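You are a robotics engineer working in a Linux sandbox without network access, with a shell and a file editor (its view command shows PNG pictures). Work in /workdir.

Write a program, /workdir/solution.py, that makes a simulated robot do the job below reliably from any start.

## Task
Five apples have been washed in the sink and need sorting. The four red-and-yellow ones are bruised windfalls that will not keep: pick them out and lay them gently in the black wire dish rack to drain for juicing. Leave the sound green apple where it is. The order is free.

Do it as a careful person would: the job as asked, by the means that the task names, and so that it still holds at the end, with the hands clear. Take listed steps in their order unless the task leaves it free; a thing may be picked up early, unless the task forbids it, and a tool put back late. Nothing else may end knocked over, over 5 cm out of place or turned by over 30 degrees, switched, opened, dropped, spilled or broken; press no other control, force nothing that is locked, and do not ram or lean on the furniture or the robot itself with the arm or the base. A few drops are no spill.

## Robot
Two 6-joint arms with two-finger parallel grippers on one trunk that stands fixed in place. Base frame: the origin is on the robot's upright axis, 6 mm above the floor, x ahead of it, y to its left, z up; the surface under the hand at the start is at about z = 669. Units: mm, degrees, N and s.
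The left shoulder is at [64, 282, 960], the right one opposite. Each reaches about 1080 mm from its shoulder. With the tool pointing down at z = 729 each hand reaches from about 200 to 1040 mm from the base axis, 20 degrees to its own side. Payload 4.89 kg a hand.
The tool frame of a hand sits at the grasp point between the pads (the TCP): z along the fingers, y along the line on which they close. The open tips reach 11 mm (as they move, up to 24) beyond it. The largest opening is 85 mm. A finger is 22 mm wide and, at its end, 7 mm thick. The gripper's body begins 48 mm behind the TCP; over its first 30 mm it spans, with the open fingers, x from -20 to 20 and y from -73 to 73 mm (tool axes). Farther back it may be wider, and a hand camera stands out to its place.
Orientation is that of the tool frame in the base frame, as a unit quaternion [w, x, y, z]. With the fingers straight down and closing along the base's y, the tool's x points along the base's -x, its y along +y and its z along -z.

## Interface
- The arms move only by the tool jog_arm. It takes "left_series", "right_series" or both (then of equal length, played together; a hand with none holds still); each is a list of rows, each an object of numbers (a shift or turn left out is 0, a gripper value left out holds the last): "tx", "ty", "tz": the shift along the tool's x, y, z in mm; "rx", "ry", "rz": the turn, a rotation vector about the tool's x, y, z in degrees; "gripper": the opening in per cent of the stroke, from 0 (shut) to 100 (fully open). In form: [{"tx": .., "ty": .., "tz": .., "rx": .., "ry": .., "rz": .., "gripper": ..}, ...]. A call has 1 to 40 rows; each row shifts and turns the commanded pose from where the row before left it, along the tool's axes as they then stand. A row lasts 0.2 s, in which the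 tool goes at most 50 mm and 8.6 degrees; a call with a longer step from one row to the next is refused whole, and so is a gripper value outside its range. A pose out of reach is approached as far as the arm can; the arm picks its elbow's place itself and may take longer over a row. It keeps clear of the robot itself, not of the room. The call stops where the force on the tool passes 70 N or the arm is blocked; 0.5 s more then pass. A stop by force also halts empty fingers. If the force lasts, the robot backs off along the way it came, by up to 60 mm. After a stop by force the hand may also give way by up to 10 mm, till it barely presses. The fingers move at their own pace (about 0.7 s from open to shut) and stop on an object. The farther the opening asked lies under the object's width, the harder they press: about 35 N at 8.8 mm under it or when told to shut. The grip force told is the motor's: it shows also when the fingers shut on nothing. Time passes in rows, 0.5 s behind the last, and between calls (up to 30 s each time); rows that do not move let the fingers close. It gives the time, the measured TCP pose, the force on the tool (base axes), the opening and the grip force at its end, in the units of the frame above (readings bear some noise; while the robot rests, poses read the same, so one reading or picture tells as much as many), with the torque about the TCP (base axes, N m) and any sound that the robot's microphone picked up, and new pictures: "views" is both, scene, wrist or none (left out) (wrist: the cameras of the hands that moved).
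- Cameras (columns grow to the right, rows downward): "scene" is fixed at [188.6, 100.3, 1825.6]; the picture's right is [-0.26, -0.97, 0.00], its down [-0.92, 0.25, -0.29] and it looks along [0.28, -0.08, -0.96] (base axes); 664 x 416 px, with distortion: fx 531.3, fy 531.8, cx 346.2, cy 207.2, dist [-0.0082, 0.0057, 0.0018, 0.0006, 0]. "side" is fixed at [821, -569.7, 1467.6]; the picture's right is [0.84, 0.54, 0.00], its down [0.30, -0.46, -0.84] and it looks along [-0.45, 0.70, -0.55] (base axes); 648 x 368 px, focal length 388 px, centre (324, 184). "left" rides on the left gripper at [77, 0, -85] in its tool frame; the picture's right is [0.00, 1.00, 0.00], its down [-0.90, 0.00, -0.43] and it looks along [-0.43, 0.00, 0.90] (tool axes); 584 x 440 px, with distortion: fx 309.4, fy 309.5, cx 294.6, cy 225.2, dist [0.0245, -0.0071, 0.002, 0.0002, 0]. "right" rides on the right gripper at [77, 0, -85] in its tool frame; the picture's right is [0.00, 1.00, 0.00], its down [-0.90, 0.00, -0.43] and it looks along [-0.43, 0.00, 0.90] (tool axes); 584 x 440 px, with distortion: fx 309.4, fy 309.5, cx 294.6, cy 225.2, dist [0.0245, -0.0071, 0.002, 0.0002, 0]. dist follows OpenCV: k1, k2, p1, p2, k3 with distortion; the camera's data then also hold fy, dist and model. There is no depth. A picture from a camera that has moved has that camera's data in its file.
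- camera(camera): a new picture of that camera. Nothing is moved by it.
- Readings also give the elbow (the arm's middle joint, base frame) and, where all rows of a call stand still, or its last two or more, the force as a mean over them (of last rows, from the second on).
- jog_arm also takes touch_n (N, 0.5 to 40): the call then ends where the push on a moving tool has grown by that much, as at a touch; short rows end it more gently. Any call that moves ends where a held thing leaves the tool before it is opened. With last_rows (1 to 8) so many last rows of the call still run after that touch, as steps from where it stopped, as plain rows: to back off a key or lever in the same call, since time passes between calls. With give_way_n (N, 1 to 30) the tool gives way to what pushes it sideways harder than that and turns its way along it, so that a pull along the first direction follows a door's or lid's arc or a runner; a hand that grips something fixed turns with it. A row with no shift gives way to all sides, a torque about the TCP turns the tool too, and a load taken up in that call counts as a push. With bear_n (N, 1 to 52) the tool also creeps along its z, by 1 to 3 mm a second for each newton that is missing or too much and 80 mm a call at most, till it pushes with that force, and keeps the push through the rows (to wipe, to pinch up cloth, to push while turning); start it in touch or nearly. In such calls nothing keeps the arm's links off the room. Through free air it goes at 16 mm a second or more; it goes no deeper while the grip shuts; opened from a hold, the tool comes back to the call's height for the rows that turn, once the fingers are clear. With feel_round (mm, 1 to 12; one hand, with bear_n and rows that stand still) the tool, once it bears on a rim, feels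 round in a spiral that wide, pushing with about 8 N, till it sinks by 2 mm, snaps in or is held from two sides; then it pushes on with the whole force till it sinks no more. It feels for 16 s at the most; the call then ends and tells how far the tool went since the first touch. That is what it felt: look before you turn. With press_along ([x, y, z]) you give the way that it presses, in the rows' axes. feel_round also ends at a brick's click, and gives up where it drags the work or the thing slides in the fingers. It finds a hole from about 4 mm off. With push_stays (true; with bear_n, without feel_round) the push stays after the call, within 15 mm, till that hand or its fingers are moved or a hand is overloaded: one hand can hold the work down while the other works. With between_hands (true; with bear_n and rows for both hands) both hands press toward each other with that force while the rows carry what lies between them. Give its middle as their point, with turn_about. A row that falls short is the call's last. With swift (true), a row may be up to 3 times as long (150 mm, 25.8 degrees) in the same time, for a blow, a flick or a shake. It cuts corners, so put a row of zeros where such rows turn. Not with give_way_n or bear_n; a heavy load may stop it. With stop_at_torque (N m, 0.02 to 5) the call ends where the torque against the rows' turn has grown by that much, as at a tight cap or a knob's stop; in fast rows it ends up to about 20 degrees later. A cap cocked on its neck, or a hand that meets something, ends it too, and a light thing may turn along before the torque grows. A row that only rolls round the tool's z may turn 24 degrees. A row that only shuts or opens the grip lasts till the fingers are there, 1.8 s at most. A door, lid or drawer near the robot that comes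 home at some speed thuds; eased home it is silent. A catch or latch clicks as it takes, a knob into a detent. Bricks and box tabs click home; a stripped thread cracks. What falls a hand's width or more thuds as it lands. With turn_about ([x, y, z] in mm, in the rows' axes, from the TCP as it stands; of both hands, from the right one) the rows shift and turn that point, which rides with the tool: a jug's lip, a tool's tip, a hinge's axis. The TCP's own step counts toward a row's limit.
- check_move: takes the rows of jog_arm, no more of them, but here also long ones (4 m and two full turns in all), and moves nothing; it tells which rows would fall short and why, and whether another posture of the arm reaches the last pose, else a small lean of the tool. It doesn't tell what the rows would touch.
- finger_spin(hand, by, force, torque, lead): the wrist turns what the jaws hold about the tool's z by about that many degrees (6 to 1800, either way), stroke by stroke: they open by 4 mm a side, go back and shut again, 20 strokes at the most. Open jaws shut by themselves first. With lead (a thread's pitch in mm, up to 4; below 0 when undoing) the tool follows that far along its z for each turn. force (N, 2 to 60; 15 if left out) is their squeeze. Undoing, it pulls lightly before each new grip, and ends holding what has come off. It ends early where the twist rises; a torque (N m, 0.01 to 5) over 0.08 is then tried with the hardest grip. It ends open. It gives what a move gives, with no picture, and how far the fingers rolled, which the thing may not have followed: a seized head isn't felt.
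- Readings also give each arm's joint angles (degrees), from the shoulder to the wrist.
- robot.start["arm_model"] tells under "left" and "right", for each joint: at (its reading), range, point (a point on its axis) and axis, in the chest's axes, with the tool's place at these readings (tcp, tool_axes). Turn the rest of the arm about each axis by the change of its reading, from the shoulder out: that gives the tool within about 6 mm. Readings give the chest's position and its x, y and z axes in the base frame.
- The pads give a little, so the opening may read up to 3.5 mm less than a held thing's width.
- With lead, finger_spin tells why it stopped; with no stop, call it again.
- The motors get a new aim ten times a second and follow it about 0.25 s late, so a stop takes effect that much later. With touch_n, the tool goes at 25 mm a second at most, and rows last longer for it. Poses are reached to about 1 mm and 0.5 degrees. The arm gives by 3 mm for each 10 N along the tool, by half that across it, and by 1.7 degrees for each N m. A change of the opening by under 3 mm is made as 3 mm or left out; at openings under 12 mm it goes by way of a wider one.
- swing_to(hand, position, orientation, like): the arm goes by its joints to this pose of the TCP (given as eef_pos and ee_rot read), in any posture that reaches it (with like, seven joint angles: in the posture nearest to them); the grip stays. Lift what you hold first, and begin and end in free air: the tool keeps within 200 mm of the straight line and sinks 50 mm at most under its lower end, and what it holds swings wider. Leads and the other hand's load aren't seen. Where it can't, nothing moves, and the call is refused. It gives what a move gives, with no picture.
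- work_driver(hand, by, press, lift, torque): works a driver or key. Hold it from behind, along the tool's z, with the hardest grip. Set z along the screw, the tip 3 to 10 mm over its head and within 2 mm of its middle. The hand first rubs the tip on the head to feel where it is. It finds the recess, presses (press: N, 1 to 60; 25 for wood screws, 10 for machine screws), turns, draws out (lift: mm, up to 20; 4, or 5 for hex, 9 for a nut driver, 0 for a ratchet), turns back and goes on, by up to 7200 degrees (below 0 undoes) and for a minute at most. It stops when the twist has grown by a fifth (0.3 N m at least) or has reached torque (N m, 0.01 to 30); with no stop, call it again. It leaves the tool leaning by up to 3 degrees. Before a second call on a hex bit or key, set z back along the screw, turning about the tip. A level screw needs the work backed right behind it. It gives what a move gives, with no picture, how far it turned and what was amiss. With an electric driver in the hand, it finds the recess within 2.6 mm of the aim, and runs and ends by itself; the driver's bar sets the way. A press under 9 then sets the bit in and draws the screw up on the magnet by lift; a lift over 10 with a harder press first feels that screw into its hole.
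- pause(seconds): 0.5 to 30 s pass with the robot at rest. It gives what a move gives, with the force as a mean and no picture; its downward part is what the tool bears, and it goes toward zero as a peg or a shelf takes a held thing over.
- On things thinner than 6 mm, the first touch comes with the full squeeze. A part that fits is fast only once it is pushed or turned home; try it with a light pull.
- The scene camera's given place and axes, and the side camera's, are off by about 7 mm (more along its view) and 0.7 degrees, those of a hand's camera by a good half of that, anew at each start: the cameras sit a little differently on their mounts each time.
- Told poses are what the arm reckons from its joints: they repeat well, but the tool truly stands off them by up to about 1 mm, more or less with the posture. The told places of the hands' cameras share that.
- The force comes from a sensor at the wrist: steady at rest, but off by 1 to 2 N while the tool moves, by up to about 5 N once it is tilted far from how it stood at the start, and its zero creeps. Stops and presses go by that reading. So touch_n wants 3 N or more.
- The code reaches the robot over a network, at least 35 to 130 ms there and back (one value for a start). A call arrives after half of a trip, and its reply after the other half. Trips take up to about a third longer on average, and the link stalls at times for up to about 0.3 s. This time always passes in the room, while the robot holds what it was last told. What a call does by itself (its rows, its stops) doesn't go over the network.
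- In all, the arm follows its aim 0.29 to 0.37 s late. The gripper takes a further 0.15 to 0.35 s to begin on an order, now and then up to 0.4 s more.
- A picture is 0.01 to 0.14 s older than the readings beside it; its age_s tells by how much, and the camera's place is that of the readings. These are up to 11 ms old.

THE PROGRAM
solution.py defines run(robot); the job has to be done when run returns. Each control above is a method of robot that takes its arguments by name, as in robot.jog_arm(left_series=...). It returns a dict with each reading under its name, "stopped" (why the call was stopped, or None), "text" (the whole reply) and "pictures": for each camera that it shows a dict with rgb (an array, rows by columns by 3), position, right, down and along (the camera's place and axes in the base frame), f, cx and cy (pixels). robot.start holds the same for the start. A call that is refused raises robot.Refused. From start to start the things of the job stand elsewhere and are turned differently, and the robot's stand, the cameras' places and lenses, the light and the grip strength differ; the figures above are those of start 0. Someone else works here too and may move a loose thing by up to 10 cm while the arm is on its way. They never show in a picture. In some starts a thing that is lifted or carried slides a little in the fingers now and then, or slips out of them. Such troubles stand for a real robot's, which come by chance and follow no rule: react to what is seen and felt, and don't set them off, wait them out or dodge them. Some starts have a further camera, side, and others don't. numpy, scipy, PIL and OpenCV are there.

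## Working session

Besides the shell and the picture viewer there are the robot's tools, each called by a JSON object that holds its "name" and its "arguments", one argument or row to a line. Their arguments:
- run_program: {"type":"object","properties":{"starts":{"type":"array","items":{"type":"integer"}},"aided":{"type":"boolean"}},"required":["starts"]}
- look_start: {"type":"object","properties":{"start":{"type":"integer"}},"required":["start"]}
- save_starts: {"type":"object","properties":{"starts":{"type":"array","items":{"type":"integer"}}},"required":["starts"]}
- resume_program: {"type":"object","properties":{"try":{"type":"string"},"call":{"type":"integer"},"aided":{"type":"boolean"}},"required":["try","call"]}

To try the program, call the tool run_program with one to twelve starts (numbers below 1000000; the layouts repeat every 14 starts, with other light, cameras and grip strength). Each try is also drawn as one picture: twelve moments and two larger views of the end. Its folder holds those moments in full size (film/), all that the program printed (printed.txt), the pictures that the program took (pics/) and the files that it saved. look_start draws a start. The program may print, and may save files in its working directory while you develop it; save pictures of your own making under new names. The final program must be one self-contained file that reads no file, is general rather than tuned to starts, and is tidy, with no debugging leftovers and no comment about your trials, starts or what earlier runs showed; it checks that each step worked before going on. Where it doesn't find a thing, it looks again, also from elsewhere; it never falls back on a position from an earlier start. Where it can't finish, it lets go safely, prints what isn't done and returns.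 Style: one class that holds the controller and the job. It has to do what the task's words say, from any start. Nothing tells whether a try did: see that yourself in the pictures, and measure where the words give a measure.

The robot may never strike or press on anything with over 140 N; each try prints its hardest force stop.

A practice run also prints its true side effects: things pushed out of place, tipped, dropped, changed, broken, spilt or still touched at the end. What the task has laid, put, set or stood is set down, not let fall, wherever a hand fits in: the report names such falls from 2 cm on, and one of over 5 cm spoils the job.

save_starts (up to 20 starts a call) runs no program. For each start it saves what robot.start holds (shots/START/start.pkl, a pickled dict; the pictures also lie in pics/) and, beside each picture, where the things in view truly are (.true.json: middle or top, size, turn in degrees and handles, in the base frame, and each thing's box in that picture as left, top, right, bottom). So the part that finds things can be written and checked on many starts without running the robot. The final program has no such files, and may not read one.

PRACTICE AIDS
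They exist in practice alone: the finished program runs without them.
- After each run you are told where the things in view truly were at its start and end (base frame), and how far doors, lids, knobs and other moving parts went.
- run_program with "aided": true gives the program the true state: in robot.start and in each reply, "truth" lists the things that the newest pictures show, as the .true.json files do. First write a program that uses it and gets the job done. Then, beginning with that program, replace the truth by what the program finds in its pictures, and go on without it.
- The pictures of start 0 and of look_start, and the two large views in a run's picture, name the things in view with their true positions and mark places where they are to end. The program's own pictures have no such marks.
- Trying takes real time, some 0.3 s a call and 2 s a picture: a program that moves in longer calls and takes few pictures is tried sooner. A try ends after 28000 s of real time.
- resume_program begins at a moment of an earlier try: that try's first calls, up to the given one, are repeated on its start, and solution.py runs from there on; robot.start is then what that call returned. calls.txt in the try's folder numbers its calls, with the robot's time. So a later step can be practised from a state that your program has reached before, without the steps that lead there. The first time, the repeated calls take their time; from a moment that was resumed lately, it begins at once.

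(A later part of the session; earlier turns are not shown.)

```bash
cd /workdir/dev; sed -n 520,950p main.py; echo ------; cat log.py
```

```text
        return np.where(self.in_rack(middles), to_local(self.rack, middles)[..., 2], height) - APPLE_REST

    def sink_gap(self, points):
        p = to_local(self.sink, points)
        wall, above = self.inside_basin(p), p[..., 2] - BASIN_DEPTH
        gap = np.where(above > 0, np.hypot(np.maximum(wall, 0), above), np.minimum(wall, p[..., 2]))
        corner = length(np.maximum((BACK_CORNER - p) * [1, 1, -1], 0))
        return np.min([gap, corner, COUNTER_BACK - p[..., 0]], 0)

    def tap_gap(self, points):
        arc = to_base(self.sink, TAP + SPOUT_ARC @ [TAP_WAY, UP])
        return np.min([line_gap(points, a, b) for a, b in zip(arc, arc[1:])], 0) - 20

    def rack_gap(self, points):
        p = to_local(self.rack, points)
        x, y, z = np.moveaxis(p, -1, 0)
        half = (RACK_FLOOR + (RACK_RIM - RACK_FLOOR) * np.clip(p[..., 2:] / RACK_RIM[2], 0, 1))[..., :2]
        outside = rounded_box(p[..., :2], half, 10)
        walls = np.hypot(outside, z - np.clip(z, 0, RACK_RIM[2])) - 3
        floor = np.hypot(np.maximum(outside, 0), z) - 1.5
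        flank = line_gap(np.stack([np.abs(y - PRONG_Y), z], -1), np.array([0, PRONG_TOP]), np.array([PRONG_HALF, 0]))
        prongs = np.hypot(flank, x - np.clip(x, PRONG_X[0], PRONG_X[-1])) - 1.5
        q = to_local(self.pot, p)
        half = POT_FOOT + (POT_TOP - POT_FOOT) * np.clip(q[..., 2:] / POT_HEIGHT, 0, 1)
        pot = np.hypot(np.maximum(rounded_box(q[..., :2], half, 12), 0), z - np.clip(z, 0, POT_HEIGHT)) - 4
        return np.min([walls, floor, prongs, pot], 0)

    @staticmethod
    def apple_gap(points, middles):
        gaps = [length(points - middle) - APPLE_RADIUS for middle in middles]
        return np.min(gaps, 0) if gaps else np.full(points.shape[:-1], 1e3)

    def room(self, arm, poses, opening, apples, laden=False):
        """For each pose: the least gap that hand and arm leave to anything; -100 if out of reach."""
        balls, shape = self.hand_balls(opening, laden), self.arm_shape(arm, poses)
        other = next(self.arm_shape(a, a.rest[None]) for a in self.arms if a is not arm)
        hand = poses[:, None, :3] + np.einsum("nij,kj->nki", shape.axes, balls[:, :3])
        links = np.stack([shape.wrist - d * shape.link for d in (0, 40, 80, 120)]
                         + [shape.knuckle + d * shape.side for d in (40, 80, 120, 160)]
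                         + [shape.knuckle + 130 * shape.side + s * (shape.elbow - shape.knuckle)
                            for s in (-0.1, 0.1, 0.2, 0.3)], 1)
        points, radii = np.concatenate([hand, links], 1), np.r_[balls[:, 3], np.full(links.shape[1], 56.0)]
        bulky = radii > 20
        gaps = [self.sink_gap(points) - radii, self.rack_gap(points) - radii, self.apple_gap(points, apples) - radii,
                self.tap_gap(points[:, bulky]) - radii[bulky],
                line_gap(points[:, bulky], other.shoulder, other.elbow) - 90 - radii[bulky],
                line_gap(hand, shape.shoulder[:, None], shape.elbow[:, None]) - 85 - balls[:, 3]]
        return np.where(shape.reaches, np.concatenate(gaps, 1).min(1), -100.0)

    # ------------------------------------------------------------------ planning

    def other_apples(self, middle=None):
        """The middles of the lying apples, but for the one at this place."""
        return [a.at for a in self.apples if middle is None or length(a.at - middle) > APPLE_RADIUS]

    def strain(self, arm, poses, opening, apples):
        """For each pose: a cost that grows as the way in to it gets tight; BARRED if there is no way."""
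        cost = 0.04 * length(poses[:, 3:5]) + (self.arm_shape(arm, poses).roll / 200) ** 2
        for failed in self.dead_ends:
            twist = (poses[:, 3:] - failed[3:] + 180) % 360 - 180
            cost += 15 * (length(poses[:, :3] - failed[:3]) < 20) * np.exp(-(length(twist) / 30) ** 2)
        for back in (0, 15, 40, 70, 100, RUN_IN):
            live = np.flatnonzero(cost < BARRED)
            if live.size:
                room = self.room(arm, backed(poses[live], back), opening, apples, laden=back > 0)
                cost[live] += np.where(room > -2, 10 * np.exp(-room / 4) + np.exp(-room / 15), BARRED)
        return np.minimum(cost, BARRED)

    def poses_around(self, middle, in_hand=(0.0, 0.0, 0.0)):
        """One pose for each stance, with a point of the tool's frame at the given place."""
        return np.c_[middle - attitude(self.stances) @ in_hand, self.stances]

    def off_berth(self, points):
        return length(to_local(self.rack, points)[..., None, :2] - BERTHS).min(-1)

    def free_spots(self, count, apples):
        """Up to so many places in the rack that are clear of these apples and of each other."""
        places = to_base(self.rack, grid(range(-114, 115), range(-80, 81), [APPLE_REST]))
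        places = places[self.rack_gap(places + 6 * UP) > APPLE_RADIUS + 4]
        places = places[np.argsort(self.off_berth(places) + 1e3 * ~self.in_bay(places))]
        spots = []
        for _ in range(count):
            places = places[self.apple_gap(places, apples + spots) > APPLE_RADIUS + 3]
            spots += list(places[:1])
        return spots

    def open_work(self):
        """The windfalls to move and the places for them; one that lies awkwardly in the rack is laid anew."""
        windfalls = sorted((a.at for a in self.apples if not a.green),
                           key=lambda at: (self.in_rack(at), self.in_bay(at), -self.off_berth(at)))
        green = [a.at for a in self.apples if a.green]
        for count in range(sum(not self.in_bay(at) for at in windfalls), len(windfalls) + 1):
            spots = self.free_spots(count, windfalls[count:] + green)
            if sum(self.in_bay(spot) for spot in spots) == count:
                return windfalls[:count], spots
        count = sum(not self.in_rack(at) for at in windfalls)
        return windfalls[:count], self.free_spots(count, windfalls[count:] + green)

    def plan(self, windfalls, spots):
        """Pairs the windfalls with places, arms and stances, and returns the transfer to make next."""
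        tilt = 0.3 * length(self.leans[:, None] - self.leans)

        def best_by_lean(arm, middle, opening, apples):
            poses = self.poses_around(middle)
            cost = self.strain(arm, poses, opening, apples).reshape(len(self.leans), -1)
            return cost.min(1), poses.reshape(*cost.shape, 6)[np.arange(len(cost)), cost.argmin(1)]

        staying = [at for at in self.other_apples() if self.apple_gap(at, windfalls) > 0]
        options = {}
        for arm in self.arms:
            grips = [best_by_lean(arm, at, OPEN, self.other_apples(at)) for at in windfalls]
            lays = [best_by_lean(arm, at, 2 * APPLE_RADIUS + RELEASE, staying) for at in spots]
            for (i, (grip_cost, grip)), (j, (lay_cost, lay)) in product(enumerate(grips), enumerate(lays)):
                cost = grip_cost[:, None] + lay_cost + tilt + (arm is not self.arm)
                a, b = np.unravel_index(cost.argmin(), cost.shape)
                if (i, j) not in options or cost[a, b] < options[i, j].cost:
                    options[i, j] = SimpleNamespace(cost=cost[a, b], tight=lay_cost[b], arm=arm, grip=grip[a], lay=lay[b])
        table = np.reshape([option.cost for option in options.values()], (len(windfalls), len(spots)))
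        chosen = [options[pair] for pair in zip(*linear_sum_assignment(np.minimum(table, BARRED)))
                  if options[pair].cost < BARRED]
        if not chosen:
            raise RuntimeError("there is no room to take a windfall to the rack")
        return min(chosen, key=lambda o: (not self.in_rack(o.grip[:3]), o.arm is not self.arm, -o.tight))

    def plan_lay(self, wanted):
        """The best pose to lay the held apple down, upright and near the wanted pose if that is still good."""
        apples = self.other_apples()
        spots = self.free_spots(WINDFALLS, apples)
        if spots:
            poses = np.concatenate([self.poses_around(spot, self.held.middle) for spot in spots])
            cost = (self.strain(self.arm, poses, self.reading("grip_width") + RELEASE, apples)
                    + 0.3 * length(poses[:, 3:5] - self.held.grip[3:5]) + 0.05 * length(poses[:, :3] - wanted[:3])
                    + 0.5 * (poses[:, 5] != wanted[5]) + 30 * ~self.in_bay(poses[:, :3]))
            if cost.min() < BARRED:
                return poses[cost.argmin()]
        raise RuntimeError("the hand finds no room in the rack")

    # ------------------------------------------------------------------ moving

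    def reading(self, name):
        return self.state[f"{self.arm.name}_{name}"]

    def tool(self):
        return frame(self.reading("eef_pos"), Rotation.from_quat(np.roll(self.reading("ee_rot"), -1)).as_matrix())

    def pose(self):
        tool = self.tool()
        *_, z, w = Rotation.from_matrix(tool.axes @ FINGERS_DOWN).as_quat()
        yaw = np.degrees(2 * np.arctan2(z, w))
        lean = Rotation.from_matrix(turn(-yaw * UP) @ tool.axes @ FINGERS_DOWN).as_rotvec(degrees=True)
        return np.r_[tool.origin, lean[:2], yaw]

    def holding(self):
        return self.reading("grip_force") > 3 and 1.4 * APPLE_RADIUS < self.reading("grip_width") < OPEN - 2

    def jog(self, rows, **options):
        try:
            self.state = self.robot.jog_arm(**{f"{self.arm.name}_series": rows}, **options)
        except self.robot.Refused as refusal:
            raise RuntimeError(f"a move was refused ({refusal})") from refusal

    def set_opening(self, width):
        self.jog([{"gripper": float(np.clip(100 * width / STROKE, 0, 100))}])

    def trace(self, corners, step):
        """Poses a row apart from the hand through the corners, with a rest at each; the wrist never winds up."""
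        corners = np.array([self.pose(), *corners])
        heading = self.arm_shape(self.arm, corners).heading
        corners[:, 5] = heading + (corners[:, 5] - heading + 180) % 360 - 180
        way = [corners[:1]]
        for a, b in zip(corners, corners[1:]):
            count = int(max(length(b[:3] - a[:3]) / step, (length(b[3:5] - a[3:5]) + abs(b[5] - a[5])) / 8)) + 1
            way += [np.linspace(a, b, count + 1)[1:], [b]]
        return np.concatenate(way + [corners[-1:]])

    def follow(self, corners, step, **options):
        """Moves the hand in straight lines through the corners; tells whether it got to the last."""
        way = self.trace(corners, step)
        axes = attitude(way[:, 3:])
        shifts = np.einsum("ni,nij->nj", np.diff(way[:, :3], axis=0), axes[:-1])
        turns = Rotation.from_matrix(axes[:-1].transpose(0, 2, 1) @ axes[1:]).as_rotvec(degrees=True)
        rows = [dict(zip(("tx", "ty", "tz", "rx", "ry", "rz"), row)) for row in np.c_[shifts, turns].round(4).tolist()]
        for first in range(0, len(rows), 40):
            self.jog(rows[first:first + 40], **options)
            if self.state["stopped"]:
                return False
        return length(self.tool().origin - way[-1, :3]) < 5

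    def travel(self, goal):
        """Takes the hand through free air to a pose, by the simplest route that leaves room."""
        start = self.pose()
        opening, apples = self.reading("grip_width"), self.other_apples()
        ends = self.room(self.arm, np.array([start, goal]), opening, apples, bool(self.held))
        hubs = [[], *([np.r_[to_base(self.sink, [-60, 60, 0]), p[3:]]] for p in (start, goal))]
        routes = []
        for extra, rise, sink, hub in product((0, 80, 180), (True, False), (True, False), hubs):
            height = self.rack.origin[2] + POT_HEIGHT + 65 + extra
            corners = [shifted(p, max(height - p[2], 0) * UP) for p in [start] * rise + hub + [goal] * sink] + [goal]
            room = self.room(self.arm, self.trace(corners, 15), opening, apples, bool(self.held)).min()
            routes.append((room, corners))
            if room > min(25, *ends) - 1:
                break
        room, corners = max(routes, key=lambda route: route[0])
        if room < min(3, *ends) - 1:
            raise RuntimeError("the hand finds no free route")
        if not self.follow(corners, 30 if self.held else 45):
            raise RuntimeError(f"a move ended early ({self.state['stopped']})")

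    def use(self, arm):
        """Lets the working arm rest and goes on with the given one."""
        if arm is not self.arm:
            self.travel(self.arm.rest)
            self.arm = arm
        if not arm.calibrated:
            self.measure_rack()

    # ------------------------------------------------------------------ looking round

    def look_at(self, spot, distance, lean=(0, 15), roll=None):
        """A picture of a spot, taken as nearly in the wanted stance as there is room for."""
        if roll is None:
            roll = np.clip(self.arm_shape(self.arm, self.pose()[None]).roll, -90, 90)
        poses = self.poses_around(spot, HAND_CAMERA + distance * VIEW_LINE)
        room = self.room(self.arm, poses, STROKE, [], laden=True)
        cost = length(poses[:, 3:5] - lean) + 0.2 * np.abs(self.arm_shape(self.arm, poses).roll - roll)
        best = np.argmin(cost + 5 * np.maximum(35 - room, 0))
        if room[best] > 10:
            self.travel(poses[best])
        return self.look()

    def measure_scene(self):
        """Finds sink and rack from high above, from as many places as it takes, then measures them closely."""
        views = []
        for x, y, yaw in ((450, 230, 0), (450, -70, 0), (520, 80, -60), (380, 60, 40), (540, 330, 30), (400, -160, -30)):
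            if not self.follow([np.array([x, y, ABOVE_ALL - 20, 0, 12, yaw])], 45):
                continue
            views.append(self.look())
            apples = self.triangulate_apples(views)
            self.sink = self.fit_sink(views, apples) if len(apples) >= 2 else None
            if self.sink:
                self.rack = self.search_rack(views, self.sink.origin[2] + BASIN_DEPTH + RACK_FEET)
                if self.rack_match(views, self.rack) > 0.25:
                    break
        else:
            raise RuntimeError("the sink with the apples and the rack were not both found")
        self.pot = self.fit_pot(views)
        views += self.measure_rack()
        views.append(self.look_at(self.sink.origin, 500, roll=30))
        apples = self.triangulate_apples(views)
        if len(apples) >= 2:
            self.sink = self.fit_sink(views, apples) or self.sink

    def measure_rack(self):
        """Measures rack and pot from three sides; a hand's first such round also tells how its camera sits."""
        for distance in (380, 450, 340):
            views = [self.look_at(self.rack.origin, distance, lean, roll)
                     for lean, roll in (((-10, 5), -75), ((0, 25), 0), ((10, 5), 75))]
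            known = self.rack if self.arm.calibrated else self.calibrate(views)
            rack = self.search_rack(views, known.origin[2], [known])
            if self.rack_match(views, rack) > (0.25 if self.arm.calibrated else 0.42):
                self.rack, self.arm.calibrated = rack, True
                self.pot = self.fit_pot(views)
                return views
        raise RuntimeError("the rack was not found again")

    def rack_stays(self, view):
        """Whether a picture shows the rack where it was; a slight shift is taken over."""
        rack = self.search_rack([view], self.rack.origin[2], [self.rack])
        corners = grid([-1, 1], [-1, 1], [0]) * RACK_FLOOR
        stays = self.rack_match([view], rack) > 0.15 and length(to_base(rack, corners) - to_base(self.rack, corners)).max() < 10
        if stays:
            self.rack = rack
        return stays

    def survey(self):
        """Finds all apples afresh: in the rack, in the basin and, while one is missing, all around."""
        view = self.look_at(to_base(self.rack, BAY_MIDDLE / 2), 380)
        views = [view] if self.rack_stays(view) else self.measure_rack()
        self.apples = []
        for view in views:
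            self.note_apples(view)
        for spot, lean, roll in (([0, 0, 0], (0, 15), None), ([0, 60, 0], (20, 15), 0), ([0, 0, 0], (0, 5), -70),
                                 ([-130, 300, BASIN_DEPTH], (0, 15), 0), ([170, 280, BASIN_DEPTH], (0, 15), 0),
                                 (OTHER_DRAIN, (0, 5), 0)):
            self.note_apples(self.look_at(to_base(self.sink, spot), 470, lean, roll))
            if sum(not a.green for a in self.apples) >= WINDFALLS and any(a.green for a in self.apples):
                break

    # ------------------------------------------------------------------ the job

    def pick(self, grip):
        """Goes in to a windfall, looking at it twice on the way, grips it lightly and lifts it out."""
        self.set_opening(OPEN)
        self.travel(backed(grip, RUN_IN))
        for back in (55, 0):
            seen = [a.at for a in self.note_apples(self.look()) if not a.green and length(a.at - grip[:3]) < 20]
            if not seen:
                raise RuntimeError("the windfall is no longer where it was")
            grip = np.r_[seen[0], grip[3:]]
            if self.strain(self.arm, grip[None], OPEN - 4, self.other_apples(seen[0]))[0] >= BARRED:
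                raise RuntimeError("the way in to the windfall is no longer free")
            lined_up = backed(grip, length(self.tool().origin - grip[:3]))
            if not self.follow([lined_up, backed(grip, back)], 5, touch_n=4):
                self.dead_ends.append(grip)
                raise RuntimeError("the hand met something on its way in to the windfall")
        self.set_opening(2 * APPLE_RADIUS - 1)
        for _ in range(3):
            if self.reading("grip_force") < 12:
                self.set_opening(self.reading("grip_width") - SQUEEZE)
        if not self.holding():
            raise RuntimeError("the fingers closed on nothing")
        self.apples = [a for a in self.apples if length(a.at - grip[:3]) > APPLE_RADIUS]
        self.held = SimpleNamespace(grip=grip, middle=to_local(self.tool(), grip[:3]) * [1, 0, 1], seen=None)
        self.note_apples(self.look())
        if not (self.follow([backed(grip, RUN_IN)], 15) and self.holding()):
            raise RuntimeError("the windfall did not come up with the hand")

    def held_altitude(self):
        return float(self.altitude(to_base(self.tool(), self.held.middle)))

    def set_down(self, pose):
        """Lowers the held apple until its weight is borne and lets go; False if it is stopped higher up."""
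        self.follow([backed(pose, 20)], 5, touch_n=4) and self.follow([backed(pose, 3)], 1.5, touch_n=3)
        if not self.holding():
            raise RuntimeError("the windfall slipped from the fingers")
        touched = bool(self.state["stopped"])
        self.note_apples(self.look())
        if self.held_altitude() > 8:
            return False
        if not touched:
            still = [{"tz": 0.0}] * 3
            self.jog(still)
            free = self.reading("mean force")[2]
            for _ in range(9):
                self.jog([{"tz": 1.0}] + still)
                if self.state["stopped"] or self.reading("mean force")[2] > free + 1:
                    break
        self.let_go()
        return True

    def let_go(self):
        """Opens the fingers a little and draws the hand back."""
        self.set_opening(max(self.reading("grip_width"), 2 * APPLE_RADIUS - 2) + RELEASE)
        self.held = None
        self.withdraw()

    def withdraw(self):
        """Draws a hand that is down in a basin or the rack back along its axis."""
        pose = self.pose()
        way = RUN_IN - float(self.altitude(pose[:3])) / -self.tool().axes[2, 2]
        if way > 10:
            self.follow([backed(pose, min(way, 45))], 5, touch_n=10)
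            self.follow([backed(pose, min(way, RUN_IN))], 20)

    def place(self, lay):
        """Carries the held apple over the rack, makes sure of the place there and lays it down."""
        for _ in range(6):
            self.travel(backed(lay, RUN_IN))
            view = self.look()
            if not self.rack_stays(view):
                self.apples = [a for a in self.apples if not self.in_rack(a.at)]
                for view in self.measure_rack():
                    self.note_apples(view)
            else:
                self.note_apples(view)
            if not self.holding():
                raise RuntimeError("the windfall slipped from the fingers")
            lay = self.plan_lay(lay)
            self.travel(backed(lay, RUN_IN))
            if self.set_down(lay):
                return
            self.dead_ends.append(lay)
            self.withdraw()
        raise RuntimeError("the windfall could not be lowered into the rack")

    def recover(self):
        """Frees the hand after a failed step; an apple that it still holds goes back where it came from."""
        if self.held and self.holding():
            home = shifted(self.held.grip, -attitude(self.held.grip[3:]) @ self.held.middle)
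            self.withdraw()
            self.travel(backed(home, RUN_IN))
            if not self.set_down(home):
                raise RuntimeError("the windfall could not be put back")
        elif self.reading("grip_width") < OPEN - 2:
            self.let_go()
        else:
            self.withdraw()

    def sort_apples(self):
        """Moves one windfall after the other; a fresh survey after each shows what is left to do."""
        troubled = False
        for _ in range(4 * WINDFALLS):
            try:
                if troubled:
                    self.recover()
                troubled = False
                self.survey()
                windfalls, spots = self.open_work()
                if not windfalls:
                    return
                transfer = self.plan(windfalls, spots)
                self.use(transfer.arm)
                self.pick(transfer.grip)
                self.place(transfer.lay)
            except RuntimeError as trouble:
                print(f"Trying again: {trouble}.")
                troubled = True
        self.recover()
        self.survey()

    def run(self):
        try:
            for self.arm in self.arms[::-1]:
                start = self.pose()
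                aside = [self.arm.rest] if self.arm is not self.arms[0] else []
                if not self.follow([shifted(start, (ABOVE_ALL - start[2]) * UP), *aside], 45):
                    raise RuntimeError(f"the {self.arm.name} hand could not be raised")
            self.measure_scene()
            self.sort_apples()
            self.travel(self.arm.rest)
        except RuntimeError as trouble:
            print(f"Stopped: {trouble}.")
        laid = sum(not a.green and bool(self.in_rack(a.at)) for a in self.apples)
        if laid >= WINDFALLS:
            print("Done: the four windfalls lie in the dish rack.")
        else:
            print(f"Not done: {WINDFALLS - laid} of the {WINDFALLS} windfalls were not seen in the dish rack.")


def run(robot):
    AppleSorter(robot).run()
------


import pickle, time
np.set_printoptions(precision=1, suppress=True, linewidth=220)
class Spy:
    def __init__(s, r): s.r=r; s.start=r.start; s.Refused=r.Refused; s.shots=[]; s.truth=[]
    def jog_arm(s, **k): return s.r.jog_arm(**k)
    def pause(s, **k): return s.r.pause(**k)
    def check_move(s, **k): return s.r.check_move(**k)
    def camera(s, camera):
        r=s.r.camera(camera=camera); s.truth=r.get('truth') or []
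        s.shots.append(dict(cam=camera,pic=r['pictures'][camera],truth=s.truth)); return r
class Logged(AppleSorter):
    def look(s):
        v=super().look(); v.truth=s.robot.truth; v.n=len(s.robot.shots)-1
        s.robot.shots[-1].update(state={k:x for k,x in s.state.items() if k!='pictures'},mount=s.arm.mount.copy(),sink=s.sink,rack=s.rack,pot=s.pot,held=bool(s.held))
        return v
    def terr(s,v,at):
        t=np.array([t['centre'] for t in v.truth if 'apple' in t['name']]).reshape(-1,3)
        return at-t[length(t-at).argmin()]-[0,0,4.5] if len(t) else ''
    def rerr(s,v):
        tr=[t for t in v.truth if 'top' in t and 'rack' in t['name']]; r=s.rack
        yaw=np.degrees(np.arctan2(r.axes[1,0],r.axes[0,0]))
        return np.r_[r.origin,yaw,np.degrees(np.arccos(r.axes[2,2]))],(np.r_[to_base(r,[60,0,0])-tr[0]['top'],(yaw-tr[0]['yaw']+180)%360-180] if tr else '')
    def note_apples(s,v):
        r=super().note_apples(v)
        print('   pic',v.n,' '.join(f"{'G' if a.green else 'w'}{a.at.round()}{s.terr(v,a.at)}/{a.whole:.2f}/{length(a.at-a.eye)/a.distance:.2f}" for a in r))
        if s.held: print('     held',s.held.middle,s.held.seen,'alt',round(s.held_altitude(),1),s.terr(v,to_base(s.tool(),s.held.middle)))
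        return r
    def follow(s,c,step,**o):
        r=super().follow(c,step,**o)
        print(f"  {s.state['clock']} {s.arm.name[0]} go",len(c),c[-1],s.pose()[:3]-c[-1][:3],s.reading('wrist_force'),s.reading('grip_width'),s.reading('grip_force'),'' if r else f"!!SHORT {s.state['stopped']}")
        return r
    def jog(s,rows,**o):
        super().jog(rows,**o)
        if 'tx' not in rows[0]: print('    jog',rows[0],s.reading('eef_pos'),s.state.get(s.arm.name+'_mean force'),s.reading('grip_width'),s.reading('grip_force'),s.state['stopped'] or '')
    def measure_rack(s):
        v=super().measure_rack(); print(' RACK',*s.rerr(v[1]),round(s.rack_match(v,s.rack),2),'pot',s.pot.origin,'mount',s.arm.mount); return v
    def rack_stays(s,v):
        r=super().rack_stays(v); print('   stays',v.n,r if r else '!!NO',*s.rerr(v),round(s.rack_match([v],s.rack),2)); return r
    def plan(s,w,sp):
        o=super().plan(w,sp); print('PLAN',len(w),o.arm.name,round(o.cost,1),o.grip,to_local(s.rack,o.lay[:3]),o.lay[3:]); return o
    def plan_lay(s,w):
        o=super().plan_lay(w); print(' LAY',to_local(s.rack,o[:3]),o,s.room(s.arm,o[None],73,s.other_apples())); return o
    def fit_sink(s,v,a):
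        r=super().fit_sink(v,a); print(' SINK',len(v),len(a),r and (r.origin,np.degrees(np.arctan2(r.axes[1,0],r.axes[0,0])).round(1))); return r
def run(robot):
    a=Logged(Spy(robot))
    try: a.run()
    finally:
        print('END',a.state['clock'],[to_local(a.rack,x.at).round() for x in a.apples if not x.green])
        pickle.dump(a.robot.shots,open('shots.pkl','wb'))
```

```bash
cd /workdir/dev; ls; cat rp.py; cat tplan.py; cat tsh.py; ls ../runs; ls ../runs/006_start27
```

```text
base.py
cam.py
fit2.py
fitrack.py
fix0.npy
handview.py
log.py
m.png
m2.png
m3.png
m_left0.png
m_left1.png
m_right0.png
m_right1.png
m_scene0.png
m_scene1.png
main.py
o1.txt
o2.txt
rp.py
scene15.pkl
scene16.pkl
scene17.pkl
scene18.pkl
scene19.pkl
scene20.pkl
scene21.pkl
scene23.pkl
scene24.pkl
scene25.pkl
scene26.pkl
scene27.pkl
sinkview.py
summ.py
tcal.py
tchk.py
tplan.py
tsee.py
tsh.py
tslot.py
tslot2.py
tz.py
import pickle,time,sys,glob
from main import *
np.set_printoptions(precision=1,suppress=True,linewidth=200)
START=pickle.load(open('../shots/7/start.pkl','rb'))
class Replay(AppleSorter):
        s.S=pickle.load(open(path+'/shots.pkl','rb'))
        super().__init__(SimpleNamespace(start=START,camera=lambda camera:{'pictures':{camera:s.S[s.n]['pic']}}))
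    def view(s,n,restore=True):
        s.n=n;x=s.S[n];s.arm=s.arms[x['cam']=='right'];s.state=x['state']
        if restore: s.arm.mount=x['mount'];s.sink=x['sink'];s.rack=x['rack'];s.pot=x['pot']
        v=s.look();v.truth=x['truth'];return v
    def rerr(s,v,r):
        tr=[t for t in v.truth if 'top' in t and 'rack' in t['name']]
        yaw=np.degrees(np.arctan2(r.axes[1,0],r.axes[0,0]))
        return np.r_[to_base(r,[60,0,0])-tr[0]['top'],(yaw-tr[0]['yaw']+180)%360-180] if tr else ''
def montage(path,ns,w=3,k=1):
    S=pickle.load(open(path+'/shots.pkl','rb'))
    ims=[cv2.putText(np.ascontiguousarray(S[i]['pic']['rgb'],np.uint8),str(i),(5,25),0,.8,(255,0,0),2) for i in ns];ims+=[ims[0]*0]*(-len(ims)%w)
    cv2.imwrite('m.png',cv2.resize(np.vstack([np.hstack(ims[i:i+w]) for i in range(0,len(ims),w)])[:,:,::-1],None,fx=k,fy=k,interpolation=cv2.INTER_AREA))
import pickle,time,sys
from main import *
np.set_printoptions(precision=0,suppress=True,linewidth=200)
rob=SimpleNamespace(start=pickle.load(open('../shots/7/start.pkl','rb')))
for s in map(int,sys.argv[1:]):
    D=pickle.load(open(f'scene{s}.pkl','rb'))
    A=AppleSorter(rob);A.__dict__.update(D);A.apples=[SimpleNamespace(at=p,green=g) for p,g in D['apples']]
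    print('==',s,to_local(A.sink,A.rack.origin))
    while True:
        t=time.time()
        w,sp=A.open_work()
        if not w: break
        try: o=A.plan(w,sp)
        except RuntimeError as e: print(e);break
        A.arm=o.arm
        A.apples=[a for a in A.apples if length(a.at-o.grip[:3])>5]
        rs=[np.array([A.room(o.arm,backed(p[None],b),op,A.other_apples(),b>0)[0] for b in (0,15,40,70,100,135)]) for p,op in((o.grip,80),(o.lay,73))]
        print(o.arm.name[0],round(o.cost,1),to_local(A.sink,o.grip[:3])[:2],o.grip[3:],rs[0],to_local(A.rack,o.lay[:3])[:2],o.lay[3:],rs[1],round(time.time()-t,1))
        A.apples.append(SimpleNamespace(at=o.lay[:3],green=False))
import pickle
from main import *
np.set_printoptions(precision=1,suppress=True,linewidth=200)
rob=SimpleNamespace(start=pickle.load(open('../shots/7/start.pkl','rb')))
S=pickle.load(open('../runs/006_start27/shots.pkl','rb'))
A=AppleSorter(rob);arm=A.arms[0]
def gaps(n,h):
    A.rack,A.pot=S[n]['rack'],S[n]['pot']
    side=np.array([-np.sin(np.radians(h)),np.cos(np.radians(h)),0])
    return A.rack_gap(arm.base-np.outer([60,100,134,150,170,200],side))
def hd(p): 
    s=A.arm_shape(arm,np.array([p],float));print(s.heading,unit(s.elbow-s.shoulder));return s.heading[0]
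print(gaps(14,hd([339.2,334,1133,0,15,50])))
print(gaps(38,hd([244.9,322.1,888,5,-5,140])),gaps(38,hd(backed(np.array([244.9,322.1,888,5,-5,140]),135))))
for h in range(40,75,5): print(h,gaps(65,h))
for n,s in enumerate(S[:60]): print(n,s['state']['left_joint angles'][:2],end='; ')
002_start0
003_start15
003_start16
003_start17
003_start18
003_start19
003_start20
003_start21
003_start23
003_start24
003_start25
003_start26
003_start27
004_start7
005_start0
005_start7
006_start1
006_start10
006_start11
006_start12
006_start13
006_start2
006_start27
006_start3
006_start4
006_start5
006_start6
006_start9
calls.txt
film
film.png
pics
printed.txt
shots.pkl
solution.py
```

```bash
cd /workdir/runs; grep -n "jog {'gripper\|Trying\|SHORT" 006_start12/printed.txt | cut -c1-200 | head -40; echo; grep -n -B14 -A6 "slipped" 006_start6/printed.txt | cut -c1-220 | head -60
```

```text
21:    jog {'gripper': 94.11764705882354} [563.1, -5.3, 1037.8] [-0.49, -0.78, -0.62] 80.4 0.1 
27:    jog {'gripper': 77.17647058823529} [619.3, -26.6, 706.7] [-1.16, -0.05, -0.16] 66.8 15.0 
30:  86.0 l go 1 [632. -61. 836.   5.  15. -50.] [ -11.7   30.5 -115.8] [-1.0, 0.1, -3.3] 67.2 5.0 !!SHORT stopped in row 2 (left hand): the held thing left the tool; the commanded pose is now the mea
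31:Trying again: the windfall did not come up with the hand.
36:  103.8 l go 1 [618.9 -27.9 709.5   5.   15.  -50. ] [ 0.7 -0.9  5.6] [-0.5, -0.1, -0.3] 67.2 4.3 !!SHORT stopped in row 10 (left hand): the force on the tool changed by as much as was asked; the c
39:    jog {'gripper': 87.29411764705883} [619.5, -28.8, 715.1] [-0.09, -0.23, -0.68] 74.8 0.0 
48:    jog {'gripper': 94.11764705882354} [545.7, -45.7, 1039.7] [-0.58, 0.05, -0.71] 79.6 0.0 
54:    jog {'gripper': 77.17647058823529} [424.0, -61.0, 706.5] [-0.31, -0.35, -0.14] 66.4 1.4 
55:    jog {'gripper': 71.64705882352942} [424.1, -61.1, 706.9] [-0.24, -0.4, 0.27] 65.6 17.4 
74:    jog {'gripper': 85.41176470588235} [351.5, 201.2, 894.6] [0.14, -1.12, -0.72] 72.4 0.1 
83:    jog {'gripper': 94.11764705882354} [536.9, -50.4, 1039.4] [-0.08, 0.35, -0.77] 80.4 0.0 
89:    jog {'gripper': 77.17647058823529} [618.1, -26.3, 707.2] [-0.26, 0.33, -0.23] 67.2 4.6 
90:    jog {'gripper': 72.58823529411765} [618.2, -26.1, 707.7] [-0.54, 0.43, 1.11] 66.8 19.5 
109:    jog {'gripper': 86.82352941176471} [423.4, 211.9, 895.5] [0.85, 0.81, 0.13] 73.6 0.1 
123:    jog {'gripper': 94.11764705882354} [468.8, 255.0, 1140.3] [-0.03, 0.02, -0.28] 80.4 0.0 
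129:    jog {'gripper': 77.17647058823529} [385.3, 30.2, 705.9] [-0.1, -0.17, 0.44] 67.6 0.0 
130:    jog {'gripper': 73.05882352941175} [385.7, 30.2, 706.3] [-0.27, -0.38, 1.27] 66.4 19.1 
152:    jog {'gripper': 86.3529411764706} [359.7, 326.6, 893.3] [0.14, -0.03, 0.99] 73.6 0.1 
161:    jog {'gripper': 94.11764705882354} [510.2, 45.0, 1039.2] [0.03, -0.17, -0.77] 80.4 0.1 
167:    jog {'gripper': 77.17647058823529} [617.1, 64.4, 705.8] [-0.72, 0.54, 0.71] 67.6 4.6 
168:    jog {'gripper': 73.05882352941175} [617.1, 64.3, 706.1] [-0.73, 0.41, 0.83] 67.2 18.7 
190:    jog {'gripper': 87.29411764705883} [443.7, 336.7, 892.2] [-0.17, 0.15, 1.7] 74.0 0.1 

101-  241.9 r go 3 [ 547.6  164.4 1151.2    0.     5.   -40. ] [ 0.9  0.3 -0.2] [0.0, -0.3, -1.4] 66.8 15.0 
102-  245.1 r go 3 [ 621.6  102.3 1133.1    0.    25.   -40. ] [ 0.  -0.1 -0.3] [0.1, -0.7, -1.1] 65.7 8.0 
103-  253.4 r go 4 [ 573.4  149.  1149.3    5.     0.   100. ] [-0.1  0.3 -0.2] [-0.1, 0.0, -1.5] 64.4 4.9 
104- RACK [545.4 165.8 868.1 179.7   0.2] [-5.6  1.1 -0.   0.7] 0.34 pot [-52.  66.   0.] mount [-0.2 -1.9 -5.6 -0.9  0.2 -0.8]
105-   pic 29 w[ 445. -113.  715.][-1.1 -0.7 -0.1]/0.95/1.02 w[435. 107. 904.][-4.3  1.7 -0.9]/0.92/1.01 G[ 534. -121.  715.][88.1 -9.1 -0.5]/0.90/1.02 w[509. 105. 904.][-5.4  2.5  0.2]/0.70/0.99
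106-     held [-19.7  23.    3.2] [-17.9  22.4   3.5] alt 244.2 [-8.8  5.8 -0.7]
107-   pic 30 w[ 445. -113.  715.][-1.3 -1.1 -0.5]/1.00/1.01 w[434. 106. 904.][-4.9  1.3 -0.8]/0.93/1.00 w[508. 104. 904.][-5.6  1.4  0.1]/0.78/1.00
108-     held [-19.7  23.    3.2] [-17.9  22.4   3.5] alt 244.2 [-80.8  67.8  21.3]
109-   pic 31 w[444.  98. 904.][ 4.7 -6.7 -0.8]/0.97/1.00 w[517.  97. 904.][ 3.4 -6.4  0.4]/0.87/0.99
110-     held [-5.5  0.5  2.7] [-3.8 -0.1  3. ] alt 242.7 [ 1.7 -8.4 -0.1]
111- LAY [ 89.2 -58.3  37.7] [456.3 224.6 905.4   5.   -5.   90. ] [14.1]
112-  261.2 r go 3 [ 468.1  212.9 1039.3    5.    -5.    90. ] [ 0.2 -0.4 -0.1] [0.4, -0.1, -0.6] 64.0 2.8 
113-  266.9 r go 1 [458.1 222.9 925.2   5.   -5.   90. ] [0.3 0.1 0.4] [0.1, -0.3, -0.4] 64.0 3.0 
114-  270.5 r go 1 [456.6 224.4 908.3   5.   -5.   90. ] [0.1 0.2 0.7] [0.1, 0.0, -0.5] 64.0 3.0 
115:Trying again: the windfall slipped from the fingers.
116-    jog {'gripper': 84.23529411764704} [456.7, 224.6, 909.0] [0.01, -0.11, 0.35] 71.6 0.0 
117-  275.1 r go 1 [460.6 220.5 953.6   5.   -5.2  89.6] [ 0.2 -0.1 -0.5] [-0.1, 0.0, 0.2] 71.6 0.0 
118-  277.2 r go 1 [ 468.   212.9 1037.1    5.    -5.2   89.6] [0.  0.5 0.4] [0.2, 0.2, -0.2] 71.6 0.0 
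119-  281.1 r go 3 [ 482.   205.7 1146.1    0.    15.   130. ] [-0.5 -0.   0.2] [-0.4, 1.2, -0.4] 71.6 0.1 
120-   stays 32 !!NO [545.4 165.8 868.1 179.7   0.2] [-5.6  1.1 -0.   0.7] -0.15
121-  290.3 r go 4 [ 547.6  164.  1151.     0.     5.   -40. ] [ 0.3  0.8 -0.2] [0.2, -0.4, 0.4] 71.6 0.1 
```

```bash
cd /workdir/runs; grep -n -B8 -A14 "left the tool" 006_start12/printed.txt | cut -c1-220 | head -40; python3 -c "
import pickle
s=pickle.load(open('/workdir/shots/7/start.pkl','rb'))
import pprint; pprint.pprint(s['arm_model']['left'])"
```

```text
22-  74.8 l go 3 [631.7 -60.3 836.    5.   15.  -50. ] [-0.9 -0.8  0.3] [-0.4, 0.4, -0.4] 80.4 0.1 
23-   pic 11 G[526.  -5. 706.][-0.7  0.4 -3.3]/1.00/1.01 w[615.  66. 706.][-0.3  0.9 -3.3]/1.00/1.02 w[618. -26. 706.][ 0.4  1.6 -2.3]/0.97/1.00
24-  80.0 l go 2 [623.9 -40.4 759.2   5.   15.  -50. ] [ 0.1  0.1 -0.1] [-0.3, 0.0, -0.2] 80.4 0.0 
25-   pic 12 w[618. -27. 706.][ 0.4  1.2 -2.4]/0.98/1.00 w[615.  66. 706.][-0.4  0.7 -3.4]/0.88/1.03 G[526.  -5. 706.][-0.5 -0.2 -3.4]/0.80/1.01
26-  83.9 l go 2 [618.4 -26.8 706.1   5.   15.  -50. ] [0.8 0.4 0.1] [-0.9, 0.0, -0.5] 80.4 0.0 
27-    jog {'gripper': 77.17647058823529} [619.3, -26.6, 706.7] [-1.16, -0.05, -0.16] 66.8 15.0 
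28-   pic 13 w[615.  66. 706.][-0.3  0.8 -3.3]/0.55/1.03 G[526.  -6. 706.][-1.2 -0.6 -3.4]/0.47/1.03
29-     held [ 0.2 -0.   0.6] [-0.7  0.2  1.4] alt 0.0 [ 0.1  0.7 -2.3]
30:  86.0 l go 1 [632. -61. 836.   5.  15. -50.] [ -11.7   30.5 -115.8] [-1.0, 0.1, -3.3] 67.2 5.0 !!SHORT stopped in row 2 (left hand): the held thing left the tool; the commanded pose is now the measured one
31-Trying again: the windfall did not come up with the hand.
32-  89.1 l go 1 [625.  -41.8 763.5   4.8  15.  -50. ] [0.5 0.4 0.5] [-0.5, 0.1, -2.6] 67.2 4.4 
33-  91.1 l go 1 [632.7 -60.8 836.1   4.8  15.  -50. ] [-1.2 -0.4 -0.5] [-1.0, -0.2, -3.0] 67.2 5.0 
34-  95.6 l go 3 [632.2 -61.3 836.5   5.   15.  -50. ] [ 0.4  0.1 -0.4] [-0.5, 0.0, -2.3] 67.2 4.4 
35-  101.3 l go 1 [620.6 -32.2 725.9   5.   15.  -50. ] [ 0.4  0.5 -0.6] [-0.8, 0.0, -1.8] 67.2 4.3 
36-  103.8 l go 1 [618.9 -27.9 709.5   5.   15.  -50. ] [ 0.7 -0.9  5.6] [-0.5, -0.1, -0.3] 67.2 4.3 !!SHORT stopped in row 10 (left hand): the force on the tool changed by as much as was asked; the commanded pose now li
37-   pic 14 w[615.  65. 706.][-0.2  0.3 -3.4]/0.63/1.02 G[526.  -6. 706.][-0.7 -0.6 -3.3]/0.52/1.01
38-     held [ 0.7 -0.5  8.9] [-0.2 -0.2  9.7] alt 0.5 [-0.2  0.7 -1.8]
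39-    jog {'gripper': 87.29411764705883} [619.5, -28.8, 715.1] [-0.09, -0.23, -0.68] 74.8 0.0 
40-  108.3 l go 1 [624.2 -40.2 758.4   4.7  15.2 -50.1] [ 0.7 -0.3 -0.3] [-0.8, 0.5, -1.3] 74.8 0.0 
41-  110.5 l go 1 [632.7 -60.5 836.    4.7  15.2 -50.1] [-0.6 -0.1  0.8] [-0.9, 0.1, -1.5] 74.8 0.2 
42-  115.2 l go 3 [ 475.9  252.6 1136.9    0.    15.   -20. ] [-2.4 -2.1  0.1] [-0.3, -1.0, -1.4] 74.8 0.0 
43-   stays 15 True [ 456.7  275.   858.7 -172.8    0.1] [-0.8  1.4 -2.3  0.2] 0.8
44-   pic 15 w[426. -60. 706.][ 1.4  2.  -2.3]/1.00/0.99 w[389.  31. 706.][ 1.5  1.4 -2.5]/0.93/1.01 w[617.  67. 706.][ 1.7  1.7 -3.1]/0.82/1.03
{'at': [13.84, 4.23, 0.0, 83.97, 88.18, 89.99, 13.87],
 'axis': [[0.0, 0.0, -1.0],
          [0.2392, 0.971, 0.0],
          [0.0, 0.0, 0.0],
          [0.2392, 0.971, 0.0],
          [-0.2392, -0.971, 0.0],
          [0.971, -0.2392, -0.0002],
          [0.0003, 0.0002, 1.0]],
 'point': [[60.0, 420.0, 0.0],
           [27.0, 286.0, 0.0],
           [27.0, 286.0, 0.0],
           [88.7, 405.7, 423.8],
           [469.2, 312.0, 436.2],
           [438.8, 188.7, 436.2],
           [535.9, 164.7, 336.2]],
 'range': [[-170.0, 170.0],
           [-95.0, 112.0],
           [0.0, 0.0],
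           [2.0, 164.0],
           [-66.0, 273.0],
           [-170.0, 170.0],
           [-175.0, 175.0]],
 'slides': [False, False, False, False, False, False, False],
 'tcp': [535.8, 164.7, 194.1],
 'tool_axes': [[-1.0, -0.0006, 0.0003],
               [-0.0006, 1.0, -0.0002],
               [-0.0003, -0.0002, -1.0]]}
```

View /workdir/runs/006_start27/film.png

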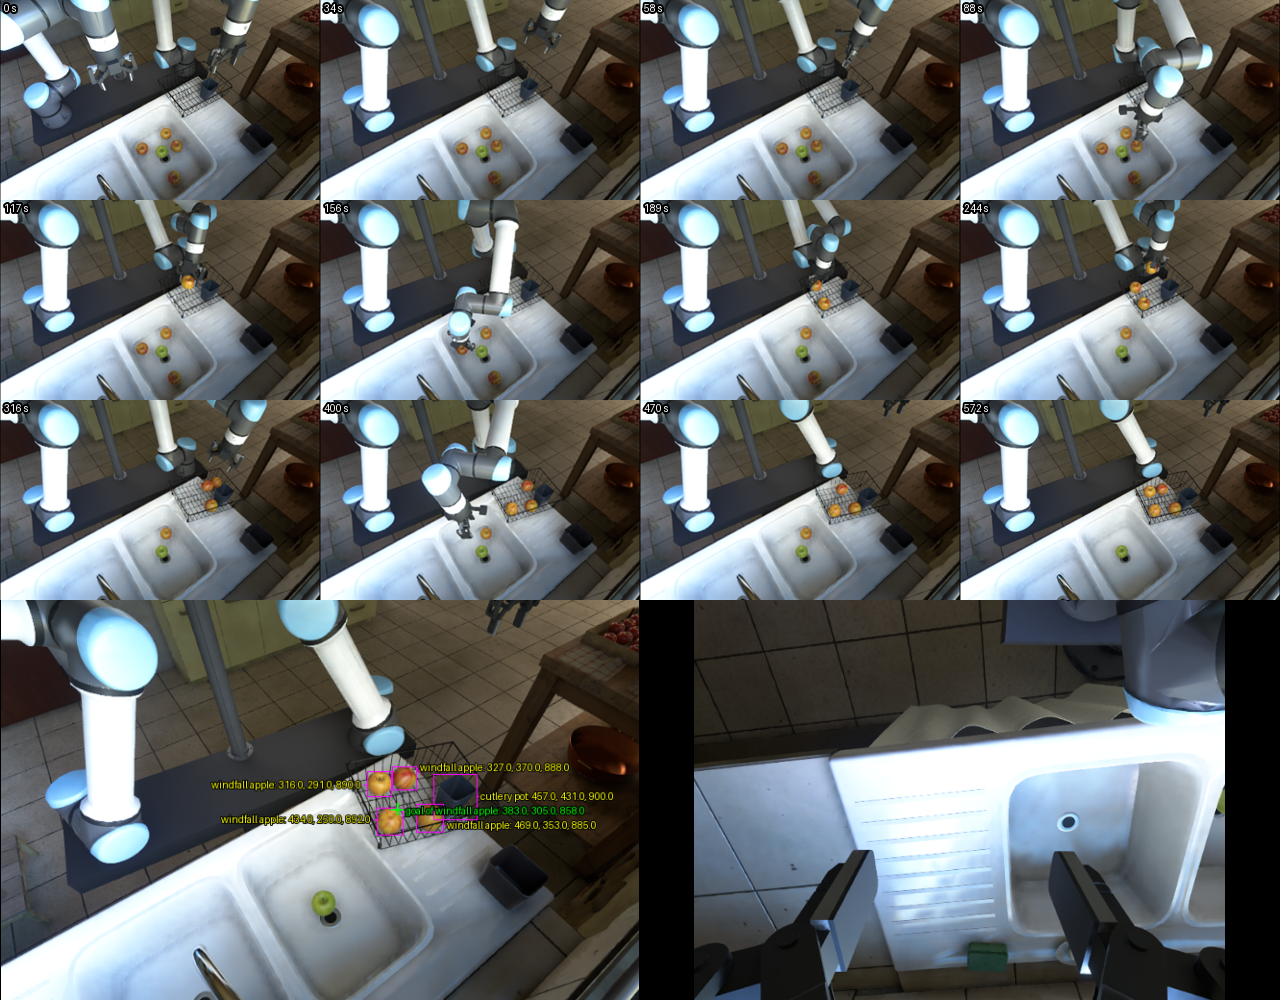

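```bash
cd /workdir/runs; sed -n 84,101p 006_start6/printed.txt | cut -c1-170; echo; grep -n "gripper\|held\| go " 006_start1/printed.txt | awk '{print $1,$2,$3,$4,$5,$6,$(NF-1),$NF}' | sed -n 14,75p | cut -c1-80 | paste - - 
```

```text
   pic 23 w[ 445. -112.  715.][-1.3 -0.4 -0.4]/1.00/1.02 w[435. 107. 904.][-4.4  2.  -0.9]/0.95/1.01 w[508. 105. 904.][-5.5  1.8  0.3]/0.92/1.01 w[661. -44. 715.][-1.3  1
  201.8 r go 3 [ 580.6 -170.9 1047.8    0.    15.   -70. ] [-0.1  0.2  1.3] [-0.1, -0.2, 0.6] 72.0 0.0 
   pic 24 w[657. -40. 715.][-4.6  5.  -1.3]/1.00/1.03 w[ 442. -110.  715.][-3.9  2.  -0.4]/0.98/1.00 G[ 532. -118.  715.][-2.8  3.3 -1.1]/0.95/1.00
PLAN 2 right 3.3 [657.4 -40.  715.2   5.   -5.   60. ] [ 90.  -64.   35.5] [ 5. -5. 90.]
    jog {'gripper': 94.11764705882354} [580.5, -170.6, 1049.1] [0.11, -0.28, 0.58] 80.0 0.1 
  214.8 r go 3 [661.7 -56.1 849.2   5.   -5.   60. ] [1.  0.6 0.8] [0.3, -0.6, 1.0] 80.0 0.0 
   pic 25 w[660. -52. 715.][-2.4 -7.2 -1.2]/1.00/1.03
  220.1 r go 2 [661.3 -58.8 769.8   5.   -5.   60. ] [-0.2  0.1 -0.7] [0.1, -0.3, 0.7] 80.0 0.1 
   pic 26 w[659. -53. 715.][-3.4 -8.2 -1.3]/1.00/1.02
  224.1 r go 2 [658.6 -53.2 715.2   5.   -5.   60. ] [ 0.8 -0.7  0.4] [0.1, -0.3, 0.9] 80.0 0.0 
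    jog {'gripper': 77.17647058823529} [659.3, -53.9, 715.8] [-0.05, -0.32, 1.14] 68.4 5.5 
    jog {'gripper': 74.00000000000001} [659.3, -53.9, 716.0] [0.19, -0.49, 1.35] 68.0 18.3 
   pic 27 
     held [-0.2  0.   0.9] [ 1.5 -0.6  1.2] alt -0.0 [-3.6 -7.6 -1.4]
  229.8 r go 1 [662.9 -69.3 849.2   5.   -5.   60. ] [-0.9  0.1 -0.2] [0.3, -0.1, -1.1] 68.0 18.6 
  235.3 r go 3 [ 467.3  219.1 1037.1    5.    -5.    90. ] [-1.1  0.9 -1.3] [0.2, -0.5, -0.9] 68.0 19.0 
   stays 28 !!NO [545.4 166.2 868.3 179.7   0.3] [-5.6  1.5 -0.   0.7] -0.08
  241.9 r go 3 [ 547.6  164.4 1151.2    0.     5.   -40. ] [ 0.9  0.3 -0.2] [0.0, -0.3, -1.4] 66.8 15.0 

23: 66.5 l go 2 [ 80.5 0.1	24: jog {'gripper': 77.17647058823529} [665.4, -106.7, 66.5 0.1
25: jog {'gripper': 71.76470588235294} [665.4, -106.8, 62.3 3.8	26: jog {'gripper': 66.82352941176471} [665.4, -106.8, 62.1 20.6
28: held [-0.6 0. 1.1] [-1.9 0.8 2.9]	29: 73.5 l go 1 [ 62.1 20.8
30: 80.0 l go 3 [ 62.1 21.4	33: held [ 0.6 -0.2 -0.9] -1.7 4.3]
35: 85.5 l go 3 [ 62.1 21.1	36: 91.4 l go 1 [507.3 62.1 20.7
37: 94.9 l go 1 [508.5 62.1 20.9	39: held [0.2 0.1 1.2] [-1.1 -1.8 2.7]
42: jog {'gripper': 84.23529411764704} [508.3, 179.5, 72.0 0.1	43: 102.5 l go 1 [505.1 72.0 0.0
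44: 104.6 l go 1 [ 72.0 0.0	45: 107.7 l go 3 [ 72.0 0.1
48: 112.1 l go 3 [ 72.0 0.0	51: jog {'gripper': 94.11764705882354} [582.4, 6.9, 80.0 0.0
52: 123.8 l go 3 [684.7 80.0 0.1	54: 129.0 l go 2 [672.7 80.0 0.0
56: 133.1 l go 2 [664.6 80.0 0.0	57: jog {'gripper': 77.17647058823529} [664.4, 8.6, 66.7 2.6
58: jog {'gripper': 72.0} [664.5, 8.5, 66.5 19.4	60: held [-0.3 0. 0.8] [1.8 -1.3 1.9]
61: 138.8 l go 1 [683.6 66.5 19.5	62: 144.1 l go 3 [ 66.5 19.2
65: held [-0.7 0.1 0.5] [ -0.8 2.8]	67: 149.7 l go 3 [ 66.5 19.1
68: 155.6 l go 1 [552.2 66.5 19.0	69: 159.1 l go 1 [553. 66.0 19.0
71: held [-0.6 0.2 0.6] [ -0.9 2.2]	74: jog {'gripper': 86.47058823529412} [553.7, 297.6, 74.3 0.1
75: 166.6 l go 1 [551.6 74.3 0.1	76: 168.7 l go 1 [ 74.3 0.1
77: 171.7 l go 3 [ 74.3 0.2	80: 176.1 l go 3 [ 74.3 0.1
83: 185.6 l go 3 [ 74.3 0.0	84: 191.9 r go 3 [ 85.1 0.0
85: 194.9 r go 3 [ 85.1 0.0	86: 203.1 r go 4 [ 85.1 0.1
88: jog {'gripper': 94.11764705882354} [429.6, 261.2, 80.5 0.1	89: 216.5 r go 3 [ 80.5 0.1
91: 221.6 r go 2 [ 80.5 0.1	93: 225.5 r go 2 [ 80.5 0.1
94: jog {'gripper': 77.17647058823529} [457.2, -118.6, measured one	96: held [ 0.6 -0. -1.1] 6.1 2.8]
97: 231.6 r go 1 [ 67.2 4.0	98: 241.6 r go 3 [ 67.2 3.8
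100: 249.2 r go 3 [ 67.2 4.5	101: 252.4 r go 3 [ 67.2 4.3
102: 261.2 r go 4 [ 66.7 4.3	105: held [ 5.8 12.3 1.9] 6. ]
107: held [ 5.8 12.3 1.9] 25. ]	109: held [1.3 0.4 4.7] [ -4. 4.9]
111: 268.6 r go 3 [ 66.7 4.1	112: 274.6 r go 1 [479.3 66.7 3.7
113: 278.1 r go 1 [478. 66.7 3.6	115: held [0.9 0.5 4.9] [-0.2 -4.9 2.5]
118: jog {'gripper': 87.29411764705883} [477.0, 301.0, 74.8 0.1	119: 285.3 r go 1 [480.6 74.8 0.1
120: 287.4 r go 1 [ 74.8 0.1	121: 290.7 r go 3 [ 74.8 0.1
```

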